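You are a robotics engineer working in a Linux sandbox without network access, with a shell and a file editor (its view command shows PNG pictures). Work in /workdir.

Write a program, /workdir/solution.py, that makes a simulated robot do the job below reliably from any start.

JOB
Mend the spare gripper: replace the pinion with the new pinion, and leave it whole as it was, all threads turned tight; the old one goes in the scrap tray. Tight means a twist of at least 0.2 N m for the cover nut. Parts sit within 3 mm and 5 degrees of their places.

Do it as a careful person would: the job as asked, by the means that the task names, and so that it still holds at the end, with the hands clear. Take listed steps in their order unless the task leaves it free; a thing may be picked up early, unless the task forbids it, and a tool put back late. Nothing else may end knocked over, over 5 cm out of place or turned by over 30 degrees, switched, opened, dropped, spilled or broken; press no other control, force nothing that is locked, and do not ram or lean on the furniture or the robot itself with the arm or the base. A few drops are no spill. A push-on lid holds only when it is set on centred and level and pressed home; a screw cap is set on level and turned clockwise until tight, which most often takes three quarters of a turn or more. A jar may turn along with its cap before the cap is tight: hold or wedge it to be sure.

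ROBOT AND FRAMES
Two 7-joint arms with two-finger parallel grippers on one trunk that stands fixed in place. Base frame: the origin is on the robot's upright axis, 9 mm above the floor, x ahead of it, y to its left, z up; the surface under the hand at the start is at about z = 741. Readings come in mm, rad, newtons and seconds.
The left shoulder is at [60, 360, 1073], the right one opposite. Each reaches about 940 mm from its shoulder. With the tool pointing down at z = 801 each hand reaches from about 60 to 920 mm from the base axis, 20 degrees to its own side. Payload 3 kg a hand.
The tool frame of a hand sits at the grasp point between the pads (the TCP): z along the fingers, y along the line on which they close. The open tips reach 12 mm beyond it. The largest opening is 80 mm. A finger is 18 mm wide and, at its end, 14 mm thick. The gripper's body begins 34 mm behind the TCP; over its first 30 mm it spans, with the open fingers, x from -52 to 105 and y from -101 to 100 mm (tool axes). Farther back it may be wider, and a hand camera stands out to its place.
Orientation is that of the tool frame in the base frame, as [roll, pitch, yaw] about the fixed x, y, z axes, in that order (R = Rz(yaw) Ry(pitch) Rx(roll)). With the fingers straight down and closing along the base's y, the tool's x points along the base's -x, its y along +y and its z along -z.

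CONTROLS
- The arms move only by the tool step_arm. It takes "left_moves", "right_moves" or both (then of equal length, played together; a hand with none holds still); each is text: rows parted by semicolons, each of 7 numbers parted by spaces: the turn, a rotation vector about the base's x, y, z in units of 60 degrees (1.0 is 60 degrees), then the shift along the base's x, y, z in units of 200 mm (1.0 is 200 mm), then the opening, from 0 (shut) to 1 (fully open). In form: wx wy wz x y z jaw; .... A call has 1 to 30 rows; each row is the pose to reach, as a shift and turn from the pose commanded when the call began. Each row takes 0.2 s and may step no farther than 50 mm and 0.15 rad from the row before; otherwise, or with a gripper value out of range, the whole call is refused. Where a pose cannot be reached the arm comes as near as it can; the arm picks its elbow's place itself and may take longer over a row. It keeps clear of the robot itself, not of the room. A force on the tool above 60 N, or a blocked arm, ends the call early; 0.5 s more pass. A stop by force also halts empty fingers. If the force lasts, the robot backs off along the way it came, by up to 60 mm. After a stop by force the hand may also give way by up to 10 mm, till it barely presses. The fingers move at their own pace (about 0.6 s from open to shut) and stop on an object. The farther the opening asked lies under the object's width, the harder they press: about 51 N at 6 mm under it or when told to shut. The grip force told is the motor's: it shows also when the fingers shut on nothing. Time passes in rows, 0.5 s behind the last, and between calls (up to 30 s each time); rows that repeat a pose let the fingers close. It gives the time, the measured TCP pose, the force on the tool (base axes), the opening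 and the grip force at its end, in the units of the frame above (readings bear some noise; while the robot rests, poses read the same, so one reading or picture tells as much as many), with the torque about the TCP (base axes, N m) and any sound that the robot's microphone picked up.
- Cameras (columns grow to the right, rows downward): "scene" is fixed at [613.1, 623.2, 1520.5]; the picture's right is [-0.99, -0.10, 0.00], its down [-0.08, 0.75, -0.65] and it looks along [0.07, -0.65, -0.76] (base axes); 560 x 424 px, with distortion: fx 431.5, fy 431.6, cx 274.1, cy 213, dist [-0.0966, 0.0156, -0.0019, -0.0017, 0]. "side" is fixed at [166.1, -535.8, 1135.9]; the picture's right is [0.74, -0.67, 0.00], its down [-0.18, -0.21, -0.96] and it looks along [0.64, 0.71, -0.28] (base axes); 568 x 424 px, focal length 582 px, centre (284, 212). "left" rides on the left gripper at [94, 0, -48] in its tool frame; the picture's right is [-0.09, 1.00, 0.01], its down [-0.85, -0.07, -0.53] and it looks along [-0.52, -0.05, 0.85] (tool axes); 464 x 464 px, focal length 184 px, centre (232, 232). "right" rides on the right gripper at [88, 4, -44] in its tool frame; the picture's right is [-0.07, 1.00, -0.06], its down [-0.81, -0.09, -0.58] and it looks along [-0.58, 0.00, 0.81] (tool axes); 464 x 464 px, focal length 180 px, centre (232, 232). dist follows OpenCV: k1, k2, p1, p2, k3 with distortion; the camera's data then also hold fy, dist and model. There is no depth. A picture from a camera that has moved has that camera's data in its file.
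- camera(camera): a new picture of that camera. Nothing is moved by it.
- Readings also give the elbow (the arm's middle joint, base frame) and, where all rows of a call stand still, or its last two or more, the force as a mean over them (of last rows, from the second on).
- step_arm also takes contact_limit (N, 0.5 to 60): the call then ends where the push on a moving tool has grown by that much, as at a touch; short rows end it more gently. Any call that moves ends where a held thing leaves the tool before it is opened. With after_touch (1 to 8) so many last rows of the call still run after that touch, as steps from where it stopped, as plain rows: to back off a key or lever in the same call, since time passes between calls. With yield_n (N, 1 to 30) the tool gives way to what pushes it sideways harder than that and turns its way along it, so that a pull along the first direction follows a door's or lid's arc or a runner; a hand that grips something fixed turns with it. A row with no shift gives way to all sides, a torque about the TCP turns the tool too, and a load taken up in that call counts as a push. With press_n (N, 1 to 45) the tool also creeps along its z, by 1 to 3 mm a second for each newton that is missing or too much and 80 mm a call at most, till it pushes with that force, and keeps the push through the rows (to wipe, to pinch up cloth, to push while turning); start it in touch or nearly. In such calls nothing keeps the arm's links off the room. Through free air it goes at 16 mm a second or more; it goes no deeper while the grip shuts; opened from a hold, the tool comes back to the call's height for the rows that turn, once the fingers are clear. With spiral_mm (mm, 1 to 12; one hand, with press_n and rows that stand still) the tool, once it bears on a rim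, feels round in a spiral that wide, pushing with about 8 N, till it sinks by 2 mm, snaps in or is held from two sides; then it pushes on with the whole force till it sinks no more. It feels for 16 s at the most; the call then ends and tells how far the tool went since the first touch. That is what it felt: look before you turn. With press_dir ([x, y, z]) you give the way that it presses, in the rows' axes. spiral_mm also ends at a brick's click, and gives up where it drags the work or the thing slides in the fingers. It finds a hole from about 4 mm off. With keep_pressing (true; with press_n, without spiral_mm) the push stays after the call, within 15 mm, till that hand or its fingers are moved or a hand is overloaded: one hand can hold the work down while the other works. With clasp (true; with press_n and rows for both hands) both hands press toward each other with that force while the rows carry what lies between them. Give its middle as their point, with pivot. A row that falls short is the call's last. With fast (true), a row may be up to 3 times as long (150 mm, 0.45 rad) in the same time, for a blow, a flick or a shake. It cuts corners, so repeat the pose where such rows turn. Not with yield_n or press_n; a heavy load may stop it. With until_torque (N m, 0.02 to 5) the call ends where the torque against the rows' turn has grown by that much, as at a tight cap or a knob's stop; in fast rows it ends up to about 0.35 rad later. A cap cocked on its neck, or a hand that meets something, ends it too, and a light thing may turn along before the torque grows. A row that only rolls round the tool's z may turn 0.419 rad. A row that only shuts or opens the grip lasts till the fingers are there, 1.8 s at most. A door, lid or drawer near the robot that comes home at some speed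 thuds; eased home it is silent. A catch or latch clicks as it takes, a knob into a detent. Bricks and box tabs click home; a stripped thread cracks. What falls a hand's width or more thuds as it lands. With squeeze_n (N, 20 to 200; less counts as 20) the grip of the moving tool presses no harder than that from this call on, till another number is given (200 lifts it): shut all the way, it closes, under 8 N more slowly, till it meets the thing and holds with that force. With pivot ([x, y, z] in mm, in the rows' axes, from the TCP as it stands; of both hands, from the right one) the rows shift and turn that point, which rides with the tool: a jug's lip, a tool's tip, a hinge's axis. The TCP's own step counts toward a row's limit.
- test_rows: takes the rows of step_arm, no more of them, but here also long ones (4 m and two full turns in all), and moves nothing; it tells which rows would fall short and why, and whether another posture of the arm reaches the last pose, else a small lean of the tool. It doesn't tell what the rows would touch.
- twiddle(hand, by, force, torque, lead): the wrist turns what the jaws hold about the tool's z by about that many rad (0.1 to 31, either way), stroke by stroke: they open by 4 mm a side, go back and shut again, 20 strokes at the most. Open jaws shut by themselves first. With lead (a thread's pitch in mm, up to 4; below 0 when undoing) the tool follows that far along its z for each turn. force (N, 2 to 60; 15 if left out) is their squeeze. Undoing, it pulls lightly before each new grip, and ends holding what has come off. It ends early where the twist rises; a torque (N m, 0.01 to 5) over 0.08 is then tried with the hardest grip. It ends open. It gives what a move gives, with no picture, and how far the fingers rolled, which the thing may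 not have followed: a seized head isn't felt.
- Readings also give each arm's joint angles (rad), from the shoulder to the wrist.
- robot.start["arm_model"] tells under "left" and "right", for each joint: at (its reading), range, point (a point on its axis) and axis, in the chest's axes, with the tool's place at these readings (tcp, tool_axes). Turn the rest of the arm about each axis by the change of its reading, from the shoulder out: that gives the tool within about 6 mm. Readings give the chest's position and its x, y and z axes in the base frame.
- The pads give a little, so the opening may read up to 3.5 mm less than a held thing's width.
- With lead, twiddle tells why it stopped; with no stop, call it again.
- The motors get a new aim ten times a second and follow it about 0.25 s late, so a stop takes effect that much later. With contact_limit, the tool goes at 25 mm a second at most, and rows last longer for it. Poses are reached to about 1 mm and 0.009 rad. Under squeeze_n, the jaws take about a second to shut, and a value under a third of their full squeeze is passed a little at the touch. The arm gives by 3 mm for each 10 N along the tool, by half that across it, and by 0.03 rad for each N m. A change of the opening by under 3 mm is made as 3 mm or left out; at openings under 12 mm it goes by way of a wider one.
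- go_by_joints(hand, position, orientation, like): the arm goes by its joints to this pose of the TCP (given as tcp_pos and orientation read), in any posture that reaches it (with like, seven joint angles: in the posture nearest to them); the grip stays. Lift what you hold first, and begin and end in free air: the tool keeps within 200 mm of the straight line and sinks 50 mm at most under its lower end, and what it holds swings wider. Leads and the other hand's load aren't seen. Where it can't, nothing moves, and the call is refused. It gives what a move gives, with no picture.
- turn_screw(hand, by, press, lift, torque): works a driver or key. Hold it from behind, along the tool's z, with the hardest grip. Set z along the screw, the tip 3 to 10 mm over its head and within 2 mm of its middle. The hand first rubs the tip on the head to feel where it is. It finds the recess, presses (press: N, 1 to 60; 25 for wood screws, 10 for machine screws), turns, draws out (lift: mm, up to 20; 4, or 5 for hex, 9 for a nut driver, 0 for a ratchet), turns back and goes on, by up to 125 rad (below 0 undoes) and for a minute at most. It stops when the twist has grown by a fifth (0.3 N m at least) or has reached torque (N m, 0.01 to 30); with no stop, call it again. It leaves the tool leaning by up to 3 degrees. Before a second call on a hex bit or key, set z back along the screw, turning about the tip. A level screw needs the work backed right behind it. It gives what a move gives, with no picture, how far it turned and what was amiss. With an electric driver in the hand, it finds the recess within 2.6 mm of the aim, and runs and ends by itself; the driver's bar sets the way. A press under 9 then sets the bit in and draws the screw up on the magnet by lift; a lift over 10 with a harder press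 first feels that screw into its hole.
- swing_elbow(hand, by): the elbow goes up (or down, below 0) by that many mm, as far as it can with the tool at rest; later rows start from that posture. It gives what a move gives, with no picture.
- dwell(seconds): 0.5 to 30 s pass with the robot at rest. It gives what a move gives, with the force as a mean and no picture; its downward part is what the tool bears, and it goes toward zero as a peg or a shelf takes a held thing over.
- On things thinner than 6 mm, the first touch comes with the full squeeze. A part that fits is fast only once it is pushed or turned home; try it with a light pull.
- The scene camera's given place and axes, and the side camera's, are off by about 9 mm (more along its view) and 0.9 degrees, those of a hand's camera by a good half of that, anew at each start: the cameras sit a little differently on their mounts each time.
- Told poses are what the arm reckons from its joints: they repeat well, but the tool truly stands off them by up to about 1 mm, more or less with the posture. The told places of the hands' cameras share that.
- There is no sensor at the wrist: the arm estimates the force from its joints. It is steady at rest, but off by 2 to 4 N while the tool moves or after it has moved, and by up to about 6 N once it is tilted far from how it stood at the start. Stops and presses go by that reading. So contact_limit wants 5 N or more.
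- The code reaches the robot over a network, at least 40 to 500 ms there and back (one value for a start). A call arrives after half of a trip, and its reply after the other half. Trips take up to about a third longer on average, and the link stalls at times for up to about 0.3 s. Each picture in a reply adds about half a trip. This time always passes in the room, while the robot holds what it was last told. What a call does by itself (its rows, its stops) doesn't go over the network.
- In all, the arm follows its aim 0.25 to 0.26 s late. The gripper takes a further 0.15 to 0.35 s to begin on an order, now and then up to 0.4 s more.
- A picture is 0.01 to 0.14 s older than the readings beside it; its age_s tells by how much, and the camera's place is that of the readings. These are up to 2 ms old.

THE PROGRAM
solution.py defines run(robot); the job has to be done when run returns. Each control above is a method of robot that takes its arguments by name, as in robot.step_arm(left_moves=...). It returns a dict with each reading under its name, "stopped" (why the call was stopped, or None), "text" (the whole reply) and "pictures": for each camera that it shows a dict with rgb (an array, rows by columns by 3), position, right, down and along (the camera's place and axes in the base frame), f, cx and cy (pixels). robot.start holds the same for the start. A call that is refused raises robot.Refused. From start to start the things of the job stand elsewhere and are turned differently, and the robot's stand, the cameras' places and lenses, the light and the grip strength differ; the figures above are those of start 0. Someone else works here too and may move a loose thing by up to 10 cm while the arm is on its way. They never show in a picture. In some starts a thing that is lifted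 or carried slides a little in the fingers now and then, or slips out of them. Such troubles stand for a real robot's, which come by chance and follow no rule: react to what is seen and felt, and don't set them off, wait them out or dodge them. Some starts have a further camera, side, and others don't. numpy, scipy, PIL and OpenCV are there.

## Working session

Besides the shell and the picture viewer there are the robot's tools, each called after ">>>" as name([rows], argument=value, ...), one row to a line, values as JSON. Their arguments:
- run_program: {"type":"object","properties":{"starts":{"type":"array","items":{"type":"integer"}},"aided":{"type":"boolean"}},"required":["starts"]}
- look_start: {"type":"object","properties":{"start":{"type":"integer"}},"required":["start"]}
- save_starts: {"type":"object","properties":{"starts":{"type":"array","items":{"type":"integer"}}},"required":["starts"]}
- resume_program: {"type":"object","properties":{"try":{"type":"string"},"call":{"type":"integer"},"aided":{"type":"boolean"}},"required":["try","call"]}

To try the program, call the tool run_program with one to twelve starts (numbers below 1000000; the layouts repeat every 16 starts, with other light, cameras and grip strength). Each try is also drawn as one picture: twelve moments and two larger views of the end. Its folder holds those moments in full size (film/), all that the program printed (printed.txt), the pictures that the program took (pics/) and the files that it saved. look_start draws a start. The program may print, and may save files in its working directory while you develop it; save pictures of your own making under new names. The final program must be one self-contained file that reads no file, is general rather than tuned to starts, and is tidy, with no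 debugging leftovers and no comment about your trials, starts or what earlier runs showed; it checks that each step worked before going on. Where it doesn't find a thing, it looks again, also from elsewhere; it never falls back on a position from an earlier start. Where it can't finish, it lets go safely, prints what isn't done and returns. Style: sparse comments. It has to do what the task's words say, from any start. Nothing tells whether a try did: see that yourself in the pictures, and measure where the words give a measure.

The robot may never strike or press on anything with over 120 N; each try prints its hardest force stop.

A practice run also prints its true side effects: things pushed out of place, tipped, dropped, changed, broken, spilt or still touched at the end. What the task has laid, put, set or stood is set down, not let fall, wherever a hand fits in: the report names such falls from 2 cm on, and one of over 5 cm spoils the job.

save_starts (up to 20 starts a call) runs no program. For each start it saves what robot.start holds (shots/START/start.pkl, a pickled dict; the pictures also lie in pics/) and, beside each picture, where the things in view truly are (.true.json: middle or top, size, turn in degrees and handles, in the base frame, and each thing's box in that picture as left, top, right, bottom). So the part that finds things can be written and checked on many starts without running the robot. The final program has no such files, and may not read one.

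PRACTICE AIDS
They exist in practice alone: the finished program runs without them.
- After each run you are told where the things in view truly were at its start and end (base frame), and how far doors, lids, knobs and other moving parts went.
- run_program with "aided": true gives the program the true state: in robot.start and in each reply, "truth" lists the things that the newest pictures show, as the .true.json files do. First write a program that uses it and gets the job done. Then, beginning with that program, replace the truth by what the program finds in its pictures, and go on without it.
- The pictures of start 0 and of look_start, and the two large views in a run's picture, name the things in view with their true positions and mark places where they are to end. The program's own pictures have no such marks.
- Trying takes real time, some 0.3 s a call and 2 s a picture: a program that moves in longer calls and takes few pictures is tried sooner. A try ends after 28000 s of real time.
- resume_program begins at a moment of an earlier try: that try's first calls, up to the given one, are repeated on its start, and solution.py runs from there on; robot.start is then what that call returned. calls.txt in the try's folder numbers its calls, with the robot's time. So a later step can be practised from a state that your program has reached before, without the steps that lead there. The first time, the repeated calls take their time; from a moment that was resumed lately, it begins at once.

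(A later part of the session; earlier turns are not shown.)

>>> run_program(starts=[44,45,46,47,48,49,50,51,52,53,54,55], aided=true)

```text
start 44: the program ran to its end; ended at 1399 s after 718 calls; force stops 0; side effects: none; picture: runs/027_start44/film.png
truly, at the start (base frame, mm): new pinion middle [597.0, -56.0, 758.0], turned 46.0 degrees; gear cover middle [713.0, 4.0, 813.0], turned -85.0 degrees; cover nut middle [709.0, 52.0, 818.0], turned -65.0 degrees; cover nut middle [717.0, -45.0, 818.0], turned 45.0 degrees; scrap tray inside top [684.0, 219.0, 751.0], turned -64.0 degrees; scrap tray middle [684.0, 219.0, 761.0], turned -64.0 degrees
truly, at the end (base frame, mm): new pinion middle [714.0, 4.0, 801.0], turned 5.0 degrees; gear cover middle [713.0, 4.0, 813.0], turned -85.0 degrees; cover nut middle [709.0, 52.0, 816.0], turned -90.0 degrees; cover nut middle [717.0, -45.0, 816.0], turned 13.0 degrees; pinion middle [687.0, 219.0, 762.0], turned -100.0 degrees; scrap tray inside top [684.0, 219.0, 751.0], turned -64.0 degrees; scrap tray middle [684.0, 219.0, 761.0], turned -64.0 degrees
The gripper is mended.

start 45: the program ran to its end; ended at 1784 s after 902 calls; force stops 0; side effects: none; picture: runs/027_start45/film.png
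truly, at the start (base frame, mm): new pinion middle [684.0, -205.0, 754.0], turned -107.0 degrees; gear cover middle [689.0, -75.0, 815.0], turned -93.0 degrees; cover nut middle [692.0, -21.0, 820.0], turned 108.0 degrees; cover nut middle [687.0, -129.0, 818.0], turned -93.0 degrees; scrap tray inside top [578.0, 240.0, 746.0], turned -104.0 degrees; scrap tray middle [578.0, 240.0, 755.0], turned -104.0 degrees
truly, at the end (base frame, mm): new pinion middle [690.0, -75.0, 801.0], turned -93.0 degrees; gear cover middle [690.0, -75.0, 815.0], turned -93.0 degrees; cover nut middle [692.0, -21.0, 818.0], turned -124.0 degrees; cover nut middle [687.0, -129.0, 818.0], turned -115.0 degrees; pinion middle [580.0, 240.0, 758.0], turned -93.0 degrees; scrap tray inside top [578.0, 240.0, 746.0], turned -104.0 degrees; scrap tray middle [578.0, 240.0, 755.0], turned -104.0 degrees
The gripper is mended.

start 46: the program ran to its end; ended at 1356 s after 618 calls; force stops 0; side effects: none; picture: runs/027_start46/film.png
truly, at the start (base frame, mm): new pinion middle [591.0, -223.0, 769.0], turned 101.0 degrees; gear cover middle [696.0, -2.0, 828.0], turned -87.0 degrees; cover nut middle [693.0, 50.0, 832.0], turned -38.0 degrees; cover nut middle [698.0, -54.0, 831.0], turned 90.0 degrees; scrap tray inside top [590.0, 253.0, 761.0], turned -49.0 degrees; scrap tray middle [590.0, 253.0, 770.0], turned -49.0 degrees
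truly, at the end (base frame, mm): new pinion middle [696.0, -2.0, 815.0], turned 61.0 degrees; gear cover middle [695.0, -2.0, 827.0], turned -87.0 degrees; cover nut middle [693.0, 50.0, 831.0], turned -7.0 degrees; cover nut middle [698.0, -54.0, 831.0], turned -90.0 degrees; pinion middle [592.0, 253.0, 773.0], turned -87.0 degrees; scrap tray inside top [590.0, 253.0, 761.0], turned -49.0 degrees; scrap tray middle [590.0, 253.0, 771.0], turned -49.0 degrees
Trouble: the new pinion slipped out of the fingers
Trouble: the cover does not go into its seat
The gripper is mended.

start 47: the program ran to its end; ended at 1274 s after 570 calls; force stops 0; side effects: none; picture: runs/027_start47/film.png
truly, at the start (base frame, mm): new pinion middle [630.0, -306.0, 761.0], turned 123.0 degrees; gear cover middle [678.0, -116.0, 820.0], turned -96.0 degrees; cover nut middle [683.0, -64.0, 824.0], turned 142.0 degrees; cover nut middle [673.0, -168.0, 823.0], turned -96.0 degrees; scrap tray inside top [555.0, 129.0, 753.0], turned -67.0 degrees; scrap tray middle [555.0, 129.0, 763.0], turned -67.0 degrees; gripper leaflet middle [906.0, -204.0, 891.0], turned -109.0 degrees
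truly, at the end (base frame, mm): new pinion middle [678.0, -116.0, 807.0], turned 116.0 degrees; gear cover middle [678.0, -116.0, 820.0], turned -96.0 degrees; cover nut middle [683.0, -64.0, 823.0], turned -116.0 degrees; cover nut middle [673.0, -168.0, 823.0], turned -81.0 degrees; pinion middle [558.0, 129.0, 765.0], turned -95.0 degrees; scrap tray inside top [555.0, 129.0, 753.0], turned -67.0 degrees; scrap tray middle [555.0, 129.0, 763.0], turned -67.0 degrees
The gripper is mended.

start 48: the program ran to its end; ended at 1248 s after 569 calls; force stops 0; side effects: none; picture: runs/027_start48/film.png
truly, at the start (base frame, mm): new pinion middle [771.0, -201.0, 753.0], turned 56.0 degrees; gear cover middle [704.0, 82.0, 814.0], turned -97.0 degrees; cover nut middle [710.0, 135.0, 818.0], turned 62.0 degrees; cover nut middle [697.0, 29.0, 817.0], turned -97.0 degrees; scrap tray inside top [765.0, 286.0, 745.0], turned -100.0 degrees; scrap tray middle [765.0, 286.0, 755.0], turned -100.0 degrees; gripper leaflet middle [955.0, 64.0, 869.0], turned -98.0 degrees
truly, at the end (base frame, mm): new pinion middle [704.0, 82.0, 801.0], turned 54.0 degrees; gear cover middle [704.0, 82.0, 814.0], turned -97.0 degrees; cover nut middle [710.0, 135.0, 817.0], turned -102.0 degrees; cover nut middle [697.0, 29.0, 817.0], turned -105.0 degrees; pinion middle [766.0, 286.0, 757.0], turned -97.0 degrees
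The gripper is mended.

start 49: the program ran to its end; ended at 1292 s after 613 calls; force stops 0; side effects: none; picture: runs/027_start49/film.png
truly, at the start (base frame, mm): new pinion middle [379.0, -340.0, 757.0], turned 132.0 degrees; gear cover middle [645.0, -155.0, 814.0], turned -96.0 degrees; cover nut middle [650.0, -105.0, 818.0], turned -179.0 degrees; cover nut middle [640.0, -205.0, 817.0], turned -96.0 degrees; scrap tray inside top [732.0, 120.0, 750.0], turned -97.0 degrees; scrap tray middle [732.0, 120.0, 759.0], turned -97.0 degrees
truly, at the end (base frame, mm): new pinion middle [645.0, -155.0, 802.0], turned 142.0 degrees; gear cover middle [645.0, -155.0, 814.0], turned -96.0 degrees; cover nut middle [650.0, -105.0, 817.0], turned -69.0 degrees; cover nut middle [640.0, -205.0, 817.0], turned -64.0 degrees; pinion middle [734.0, 120.0, 761.0], turned -96.0 degrees; scrap tray inside top [732.0, 120.0, 750.0], turned -97.0 degrees
The gripper is mended.

start 50: the program ran to its end; ended at 1575 s after 722 calls; force stops 0; side effects: none; picture: runs/027_start50/film.png
truly, at the start (base frame, mm): new pinion middle [612.0, -257.0, 762.0], turned 148.0 degrees; gear cover middle [641.0, -30.0, 817.0], turned -85.0 degrees; cover nut middle [637.0, 17.0, 821.0], turned -116.0 degrees; cover nut middle [645.0, -78.0, 821.0], turned -78.0 degrees; scrap tray inside top [623.0, 233.0, 755.0], turned -105.0 degrees; scrap tray middle [623.0, 233.0, 765.0], turned -105.0 degrees
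truly, at the end (base frame, mm): new pinion middle [641.0, -30.0, 805.0], turned 125.0 degrees; gear cover middle [642.0, -30.0, 817.0], turned -85.0 degrees; cover nut middle [637.0, 17.0, 820.0], turned -91.0 degrees; cover nut middle [645.0, -78.0, 820.0], turned 158.0 degrees; scrap tray inside top [623.0, 233.0, 755.0], turned -105.0 degrees; scrap tray middle [623.0, 233.0, 765.0], turned -105.0 degrees
The gripper is mended.

start 51: the program ran to its end; ended at 1645 s after 819 calls; force stops 0; side effects: none; picture: runs/027_start51/film.png
truly, at the start (base frame, mm): new pinion middle [842.0, -313.0, 765.0], turned 180.0 degrees; gear cover middle [697.0, -84.0, 828.0], turned -90.0 degrees; cover nut middle [697.0, -29.0, 833.0], turned 106.0 degrees; cover nut middle [696.0, -139.0, 831.0], turned -90.0 degrees; scrap tray inside top [680.0, 144.0, 757.0], turned -54.0 degrees; scrap tray middle [680.0, 144.0, 766.0], turned -54.0 degrees; gripper leaflet middle [938.0, -4.0, 877.0], turned -82.0 degrees
truly, at the end (base frame, mm): new pinion middle [697.0, -84.0, 814.0], turned 180.0 degrees; gear cover middle [697.0, -85.0, 828.0], turned -90.0 degrees; cover nut middle [697.0, -29.0, 831.0], turned -107.0 degrees; cover nut middle [696.0, -139.0, 831.0], turned -103.0 degrees; pinion middle [682.0, 142.0, 771.0], turned 156.0 degrees; scrap tray inside top [680.0, 144.0, 757.0], turned -54.0 degrees
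Trouble: the old pinion slipped out of the fingers
The gripper is mended.

start 52: the program ran to its end; ended at 1724 s after 790 calls; force stops 0; side effects: none; picture: runs/027_start52/film.png
truly, at the start (base frame, mm): new pinion middle [742.0, -132.0, 760.0], turned -56.0 degrees; gear cover middle [657.0, 19.0, 819.0], turned -88.0 degrees; cover nut middle [655.0, 71.0, 823.0], turned -88.0 degrees; cover nut middle [658.0, -33.0, 825.0], turned -141.0 degrees; scrap tray inside top [572.0, 173.0, 753.0], turned -73.0 degrees; scrap tray middle [572.0, 173.0, 762.0], turned -73.0 degrees; gripper leaflet middle [887.0, 143.0, 888.0], turned -76.0 degrees
truly, at the end (base frame, mm): new pinion middle [657.0, 19.0, 806.0], turned -58.0 degrees; gear cover middle [657.0, 19.0, 819.0], turned -88.0 degrees; cover nut middle [655.0, 71.0, 823.0], turned -88.0 degrees; cover nut middle [658.0, -33.0, 823.0], turned -93.0 degrees; pinion middle [574.0, 172.0, 764.0], turned -103.0 degrees; scrap tray inside top [572.0, 173.0, 753.0], turned -73.0 degrees; scrap tray middle [572.0, 173.0, 762.0], turned -73.0 degrees
The gripper is mended.

start 53: the program ran to its end; ended at 1360 s after 665 calls; force stops 0; side effects: none; picture: runs/027_start53/film.png
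truly, at the start (base frame, mm): new pinion middle [723.0, -248.0, 759.0], turned 107.0 degrees; gear cover middle [687.0, -81.0, 814.0], turned -97.0 degrees; cover nut middle [692.0, -33.0, 818.0], turned -179.0 degrees; cover nut middle [681.0, -130.0, 818.0], turned -83.0 degrees; scrap tray inside top [617.0, 169.0, 752.0], turned -82.0 degrees; scrap tray middle [617.0, 169.0, 761.0], turned -82.0 degrees
truly, at the end (base frame, mm): new pinion middle [687.0, -81.0, 802.0], turned 113.0 degrees; gear cover middle [687.0, -81.0, 814.0], turned -97.0 degrees; cover nut middle [692.0, -33.0, 817.0], turned -101.0 degrees; cover nut middle [681.0, -130.0, 817.0], turned -115.0 degrees; pinion middle [618.0, 168.0, 763.0], turned -97.0 degrees; scrap tray inside top [617.0, 169.0, 752.0], turned -82.0 degrees; scrap tray middle [617.0, 169.0, 761.0], turned -82.0 degrees
The gripper is mended.

start 54: the program ran to its end; ended at 2051 s after 1121 calls; force stops 0; side effects: none; picture: runs/027_start54/film.png
truly, at the start (base frame, mm): new pinion middle [775.0, -234.0, 763.0], turned 4.0 degrees; gear cover middle [672.0, -35.0, 824.0], turned -94.0 degrees; cover nut middle [676.0, 18.0, 829.0], turned -60.0 degrees; cover nut middle [668.0, -89.0, 829.0], turned 119.0 degrees; scrap tray inside top [748.0, 178.0, 755.0], turned -107.0 degrees; scrap tray middle [748.0, 178.0, 765.0], turned -107.0 degrees
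truly, at the end (base frame, mm): new pinion middle [672.0, -35.0, 811.0], turned -5.0 degrees; gear cover middle [673.0, -35.0, 824.0], turned -94.0 degrees; cover nut middle [676.0, 18.0, 827.0], turned -67.0 degrees; cover nut middle [668.0, -89.0, 827.0], turned -14.0 degrees; pinion middle [750.0, 178.0, 767.0], turned -78.0 degrees; scrap tray inside top [748.0, 178.0, 755.0], turned -107.0 degrees
Trouble: the left cover nut did not get tight
The gripper is mended.

start 55: the program ran to its end; ended at 1567 s after 775 calls; force stops 0; side effects: none; picture: runs/027_start55/film.png
truly, at the start (base frame, mm): new pinion middle [531.0, -232.0, 753.0], turned -109.0 degrees; gear cover middle [728.0, -81.0, 810.0], turned -96.0 degrees; cover nut middle [733.0, -31.0, 814.0], turned -96.0 degrees; cover nut middle [722.0, -132.0, 815.0], turned -77.0 degrees; scrap tray inside top [757.0, 117.0, 745.0], turned -84.0 degrees; scrap tray middle [757.0, 117.0, 754.0], turned -84.0 degrees
truly, at the end (base frame, mm): new pinion middle [728.0, -82.0, 798.0], turned -97.0 degrees; gear cover middle [728.0, -82.0, 810.0], turned -96.0 degrees; cover nut middle [733.0, -31.0, 814.0], turned -117.0 degrees; cover nut middle [722.0, -132.0, 814.0], turned -23.0 degrees; pinion middle [758.0, 117.0, 756.0], turned -97.0 degrees; scrap tray inside top [757.0, 117.0, 745.0], turned -84.0 degrees
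The gripper is mended.
```

```bash
cd /workdir/dev; ls; ls runs | tail -15; grep -n "TWIST\|tight\|seat" runs/027_start54/log.txt | head -80
```

```text
a.png
base0.py
build.py
cal.pkl
debug.py
drops.pkl
e1.py
ed.py
lib.py
m_scene0.png
m_scene1.png
m_side0.png
m_side1.png
mont.py
o1.txt
o2.txt
src
src_v1
src_v2
t.py
t1.py
t10.py
t11.py
t2.py
t3.py
t4.py
t5.py
t6.py
t7.py
t8.py
t9.py
t_dims.py
t_fix.py
tracelist.py
tru.py
vis.py
wire.py
x_at.py
x_drop.py
x_let.py
x_twist.pyls: cannot access 'runs': No such file or directory
grep: runs/027_start54/log.txt: No such file or directory
```

```bash
cd /workdir/dev; cat src/f_job.py
```

```text
# ---------------------------------------------------------------- the repair

class Repair(Bench):
    """The steps of the job. Each starts from how things lie, so that it can be tried again."""

    def place_on(self, arm, y, z):
        """A pose on the gripper's middle line, as this arm has measured it."""
        return arm.frame * Pose(vec(0, y, z) * self.scale)

    def sits(self, part, seat, above=2.0):
        offset = part.pose.p - seat.p
        return not part.lost and norm(flat(offset)) < 3 and offset[2] < above and part.pose.tilt < 0.09

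    def look_around(self):
        if not self.parts:
            cover, *nuts = self.survey()
            self.cover = Cover("cover", "warm", self.scale, cover)
            self.nuts = {side: Nut(f"{name} cover nut", "blue", self.scale, pose)
                         for side, name, pose in zip((-1, 1), ("right", "left"), nuts)}
            self.old = Pinion("old pinion", "brown", self.scale, self.frame.shifted(PINION_SEAT * self.scale * UP))
            self.new = Pinion("new pinion", "pale", self.scale, None)
            self.parts = [self.cover, *self.nuts.values(), self.old, self.new]
        self.find_tray()
        self.find(self.new)

    # ------------------------------------------------------------ nuts

    def strokes(self, arm, nut, foot):
        """The lean, and the yaws between which the hand turns a nut; at both the open fingers miss the knob."""
        outward = arm.outward(foot)
        for swing, leans in ((1.2, (0,)), (0.8, np.arange(0, 0.41, 0.04))):
            low, high = min(outward - swing, self.frame.yaw - 0.6), max(outward + swing, self.frame.yaw + 0.6)
            for lean in leans:
                if all(arm.reaches(nut.grasp(foot, yaw, lean)) for yaw in (low, high)):
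                    return lean, low, high
        raise Failed(f"the {nut.name} is out of reach")

    def regrip(self, arm, nut, tool):
        arm.move(arm.aim.shifted(15 * UP), tool.shifted(15 * UP), tool, step=8)
        arm.shut()
        if abs(arm.width - nut.waist * self.scale) > 4:
            nut.lost = True
            raise Failed(f"the {nut.name} is not between the fingers")

    def screw(self, arm, foot, angle):
        """Turns the hand about the stud, following the thread; gives the rise."""
        start, count = arm.aim, math.ceil(abs(angle) / 0.13)
        arm.play([Pose(foot + UP * PITCH * a / math.tau, about_z(a)) * start.shifted(-foot)
                  for a in np.linspace(0, angle, count + 1)[1:]])
        return PITCH * wrap(arm.aim.yaw - start.yaw) / math.tau

    def lifts_off(self, arm):
        """Pulls lightly at the gripped nut, and eases off again if it holds."""
        held = arm.aim
        if not arm.touch(held.shifted(9 * UP), 8) or arm.width < 8:
            return True
        arm.play([held])
        return False

    def unscrew(self, arm, nut, seat):
        """Turns the nut till a light pull lifts it off its stud."""
        travel = NUT_TRAVEL * self.scale
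        lift = np.clip(nut.pose.p[2] - seat[2], 0, travel)
        lean, low, high = self.strokes(arm, nut, seat)
        self.travel(arm, nut.grasp(seat + (lift + 20) * UP, low, lean), jaw=nut.opening)
        for _ in range(36):
            self.regrip(arm, nut, nut.grasp(seat + lift * UP, low, lean))
            lift = min(lift + self.screw(arm, seat, high - low), travel)
            held, nut.pose = arm.aim, Pose(seat + lift * UP)
            if self.lifts_off(arm):
                arm.part, arm.grip = nut, held.inverse() * Pose(seat + travel * UP)
                arm.move(held.shifted(16 * UP), step=4)
                return
            arm.set_jaw(nut.opening)
        raise Failed(f"the {nut.name} does not come off")

    def start_thread(self, arm, nut, seat):
        """Sets the nut on its stud and turns it till it holds against a light pull."""
        lean, low, high = self.strokes(arm, nut, seat)
        self.pick(nut, seat, arm, lean)
        for attempt in range(3):
            self.lower(arm, self.bring(arm, Pose(seat + NUT_TRAVEL * self.scale * UP), 12, high - 0.15))
            if attempt:
                arm.feel_round()
            self.screw(arm, seat, (low - arm.aim.yaw) % -math.tau)
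            if not self.lifts_off(arm):
                arm.part, nut.pose = None, Pose(seat + (NUT_TRAVEL - 0.5) * self.scale * UP)
                arm.set_jaw(nut.opening)
                return
        raise Failed(f"the {nut.name} does not take its thread")

    def holds_twist(self, arm, nut, seat):
        """Gives the nut short clockwise twists; tells whether it stands up to them."""
        twists = []
        for _ in range(4):
            self.screw(arm, seat, 0.12)
            arm.shut()
            self.screw(arm, seat, -0.12)
            # The reading's offset cancels out if the fingers open while the arm rests.
            loaded = arm.reading("torque")[2]
            arm.set_jaw(nut.opening)
            twists.append(loaded - arm.reading("torque")[2])
            if np.mean(twists) < 0.6 * TIGHT or sum(twist > 2.5 * TIGHT for twist in twists) == 2:
                break
        print("TWIST", np.round(twists, 2).tolist())
        return np.median(twists) > 1.2 * TIGHT

    def tighten(self, arm, nut, seat):
        lift = np.clip(nut.pose.p[2] - seat[2], 0, NUT_TRAVEL * self.scale)
        lean, low, high = self.strokes(arm, nut, seat)
        self.travel(arm, nut.grasp(seat + (lift + 20) * UP, high, lean), jaw=nut.opening)
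        held = 0
        for _ in range(36):
            self.regrip(arm, nut, nut.grasp(seat + lift * UP, high, lean))
            lift = max(lift + self.screw(arm, seat, low - high), 0)
            nut.pose = Pose(seat + lift * UP)
            arm.set_jaw(nut.opening)
            held += self.holds_twist(arm, nut, seat)
            if held == 2:
                return True
        return False

    def stud(self, side):
        """The nut of that side, the arm that turns it, and its seat."""
        arm = self.nearest_arm(self.frame((0, side * STUD, 0)))
        if self.nuts[side].lost:
            self.find(self.nuts[side])
        return self.nuts[side], arm, self.place_on(arm, side * STUD, NUT_SEAT)

    def remove_nut(self, side):
        nut, arm, seat = self.stud(side)
        if self.sits(nut, seat, NUT_TRAVEL + 3):
            self.unscrew(arm, nut, seat.p)
        else:
            arm = self.pick(nut, upright=False)
        self.put_aside(arm)

    def fit_nut(self, side):
        nut, arm, seat = self.stud(side)
        if not self.sits(nut, seat, NUT_TRAVEL + 3):
            self.start_thread(arm, nut, seat.p)
        tight = self.tighten(arm, nut, seat.p)
        arm.move(arm.aim.shifted(32 * UP))
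        if not self.locate(arm, nut):
            raise Failed(f"the {nut.name} is not on its stud")
        if not self.sits(nut, seat, 2.5):
            self.remove_nut(side)
            raise Failed(f"the {nut.name} did not run down its thread")
        if not tight:
            raise Failed(f"the {nut.name} did not get tight")

    # ------------------------------------------------------------ cover and pinions

    def insert(self, arm, seat, above):
        """Slips the held part over its pins and lets go of it in its seat."""
        part, tool = arm.part, self.bring(arm, seat, above)
        if self.lower(arm, tool) > 3.5:
            arm.feel_round()
        if isinstance(part, Pinion) and 4.5 < arm.pose.p[2] - tool.p[2] < 15:
            arm.play([Pose(seat.p, about_z(0.26 * math.sin(phase))) * arm.aim.shifted(-seat.p)
                      for phase in np.linspace(0, math.tau, 30)], press_n=5, press_dir=[0, 0, -1], until_torque=0.4)
        if arm.pose.p[2] - tool.p[2] > 4.5:
            raise Failed(f"the {part.name} does not go into its seat")
        self.release(arm)

    def fit(self, part, height, above):
        if part.lost:
            self.find(part)
        if not self.sits(part, self.place_on(self.nearest_arm(self.frame.p), 0, height)):
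            arm = self.pick(part, self.frame.p)
            seat = self.place_on(arm, 0, height)
            self.insert(arm, seat, above)
            if not (self.locate(arm, part) and self.sits(part, seat, 2.5)):
                raise Failed(f"the {part.name} does not sit right")

    def remove_cover(self):
        self.put_aside(self.pick(self.cover, upright=False))

    def in_tray(self, part):
        pose, half = self.tray
        return not part.lost and (np.abs(pose.local(part.middle)) < (*(half - 12), 12)).all()

    def scrap_pinion(self):
        if self.old.lost:
            self.find(self.old)
        self.find_tray()
        if self.in_tray(self.old):
            return
        arm = self.pick(self.old, self.tray[0].p, upright=False)
        lean = righting_lean(arm.aim.R[2])
        self.travel(arm, arm.within_reach(Pose(at_height(self.tray[0].p, self.table + 95), leaning(0))))
        seen = self.tray_in(arm.look())
        if seen is None:
            raise Failed("the scrap tray is no longer there")
        if norm(seen[0].p - self.tray[0].p) > 15:
            self.tray = seen
        if not self.set_down(arm, at_height(self.tray[0].p, self.table + 4), lean):
            raise Failed("the old pinion could not be set into the scrap tray")
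        self.locate(arm, self.old)
        self.find_tray()
        if not self.in_tray(self.old):
            raise Failed("the old pinion is not in the scrap tray")

    def steps(self):
        return [("find the parts", self.look_around),
                ("take off the right cover nut", lambda: self.remove_nut(-1)),
                ("take off the left cover nut", lambda: self.remove_nut(1)),
                ("take off the cover", self.remove_cover),
                ("scrap the old pinion", self.scrap_pinion),
                ("fit the new pinion", lambda: self.fit(self.new, PINION_SEAT, 30)),
                ("fit the cover", lambda: self.fit(self.cover, 0, 24)),
                ("tighten the right cover nut", lambda: self.fit_nut(-1)),
                ("tighten the left cover nut", lambda: self.fit_nut(1))]

    def persist(self, step):
        """Tries a step till it works; tells whether it did."""
        for _ in range(5):
            try:
                step()
                return True
            except (Failed, self.rig.robot.Refused) as trouble:
                print(f"Trouble: {trouble}")
                self.make_safe()
        return False


def run(robot):
    job = Repair(robot)
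    remaining = job.steps()
    while remaining and job.persist(remaining[0][1]):
        remaining.pop(0)
    job.make_safe()
    print("Not done: " + ", ".join(name for name, _ in remaining) if remaining else "The gripper is mended.")
```

```bash
cd /workdir; ls; ls runs | tail -15; ls runs/027_start54; grep -n "TWIST\|Trouble\|seat" runs/027_start54/log.txt | head -120
```

```text
dev
pics
runs
shots
solution.py
start0
026_start7
026_start8
026_start9
027_start44
027_start45
027_start46
027_start47
027_start48
027_start49
027_start50
027_start51
027_start52
027_start53
027_start54
027_start55
calls.txt
film
film.png
job.pkl
log.txt
path.npy
pics
printed.txt
shots.pkl
solution.py
145:TWIST [0.01]
146:TWIST [-0.03]
147:TWIST [-0.01]
148:TWIST [-0.02]
149:TWIST [0.07]
150:TWIST [0.01]
151:TWIST [-0.03]
152:TWIST [0.06]
153:TWIST [0.01]
154:TWIST [-0.02]
155:TWIST [-0.03]
156:TWIST [0.16, 0.14, 0.08, 0.12]
157:TWIST [0.24, 0.22, 0.26, 0.13]
158:TWIST [0.32, 0.23, 0.28, 0.25]
159:TWIST [0.13, 0.29, 0.18, 0.23]
160:TWIST [0.29, 0.25, 0.28, 0.34]
185:TWIST [0.0]
186:TWIST [-0.01]
187:TWIST [-0.01]
188:TWIST [0.01]
189:TWIST [-0.01]
190:TWIST [-0.01]
191:TWIST [-0.03]
192:TWIST [-0.04]
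193:TWIST [-0.01]
194:TWIST [-0.03]
195:TWIST [0.01]
196:TWIST [0.5, 0.39, 0.4, 0.44]
197:TWIST [-0.04]
198:TWIST [0.06]
199:TWIST [-0.02]
200:TWIST [0.02]
201:TWIST [-0.02]
202:TWIST [0.01]
203:TWIST [0.09]
204:TWIST [-0.04]
205:TWIST [-0.02]
206:TWIST [0.15, 0.04]
207:TWIST [-0.1]
208:TWIST [0.1]
209:TWIST [-0.03]
210:TWIST [0.06]
211:TWIST [0.05]
212:TWIST [0.05]
213:TWIST [0.03]
214:TWIST [0.11]
215:TWIST [0.14, 0.04]
216:TWIST [0.2, 0.17, 0.16, 0.16]
217:TWIST [0.16, 0.08, 0.18, 0.09]
218:TWIST [0.14, 0.1, 0.12, 0.17]
219:TWIST [0.21, 0.01]
220:TWIST [0.11]
227:Trouble: the left cover nut did not get tight
232:TWIST [0.36, 0.07, 0.06, 0.22]
233:TWIST [0.17, 0.24, 0.21, 0.11]
234:TWIST [0.21, 0.23, 0.14, 0.09]
235:TWIST [0.13, 0.27, 0.26, 0.17]
236:TWIST [0.1]
237:TWIST [0.12, 0.18, 0.28, 0.24]
238:TWIST [0.25, 0.11, 0.28, 0.23]
239:TWIST [0.21, 0.16, 0.26, 0.27]
240:TWIST [0.25, 0.09, 0.14, 0.22]
241:TWIST [0.31, 0.25, 0.22, 0.18]
242:TWIST [0.17, 0.26, 0.26, 0.29]
243:TWIST [0.31, 0.26, 0.27, 0.25]
```

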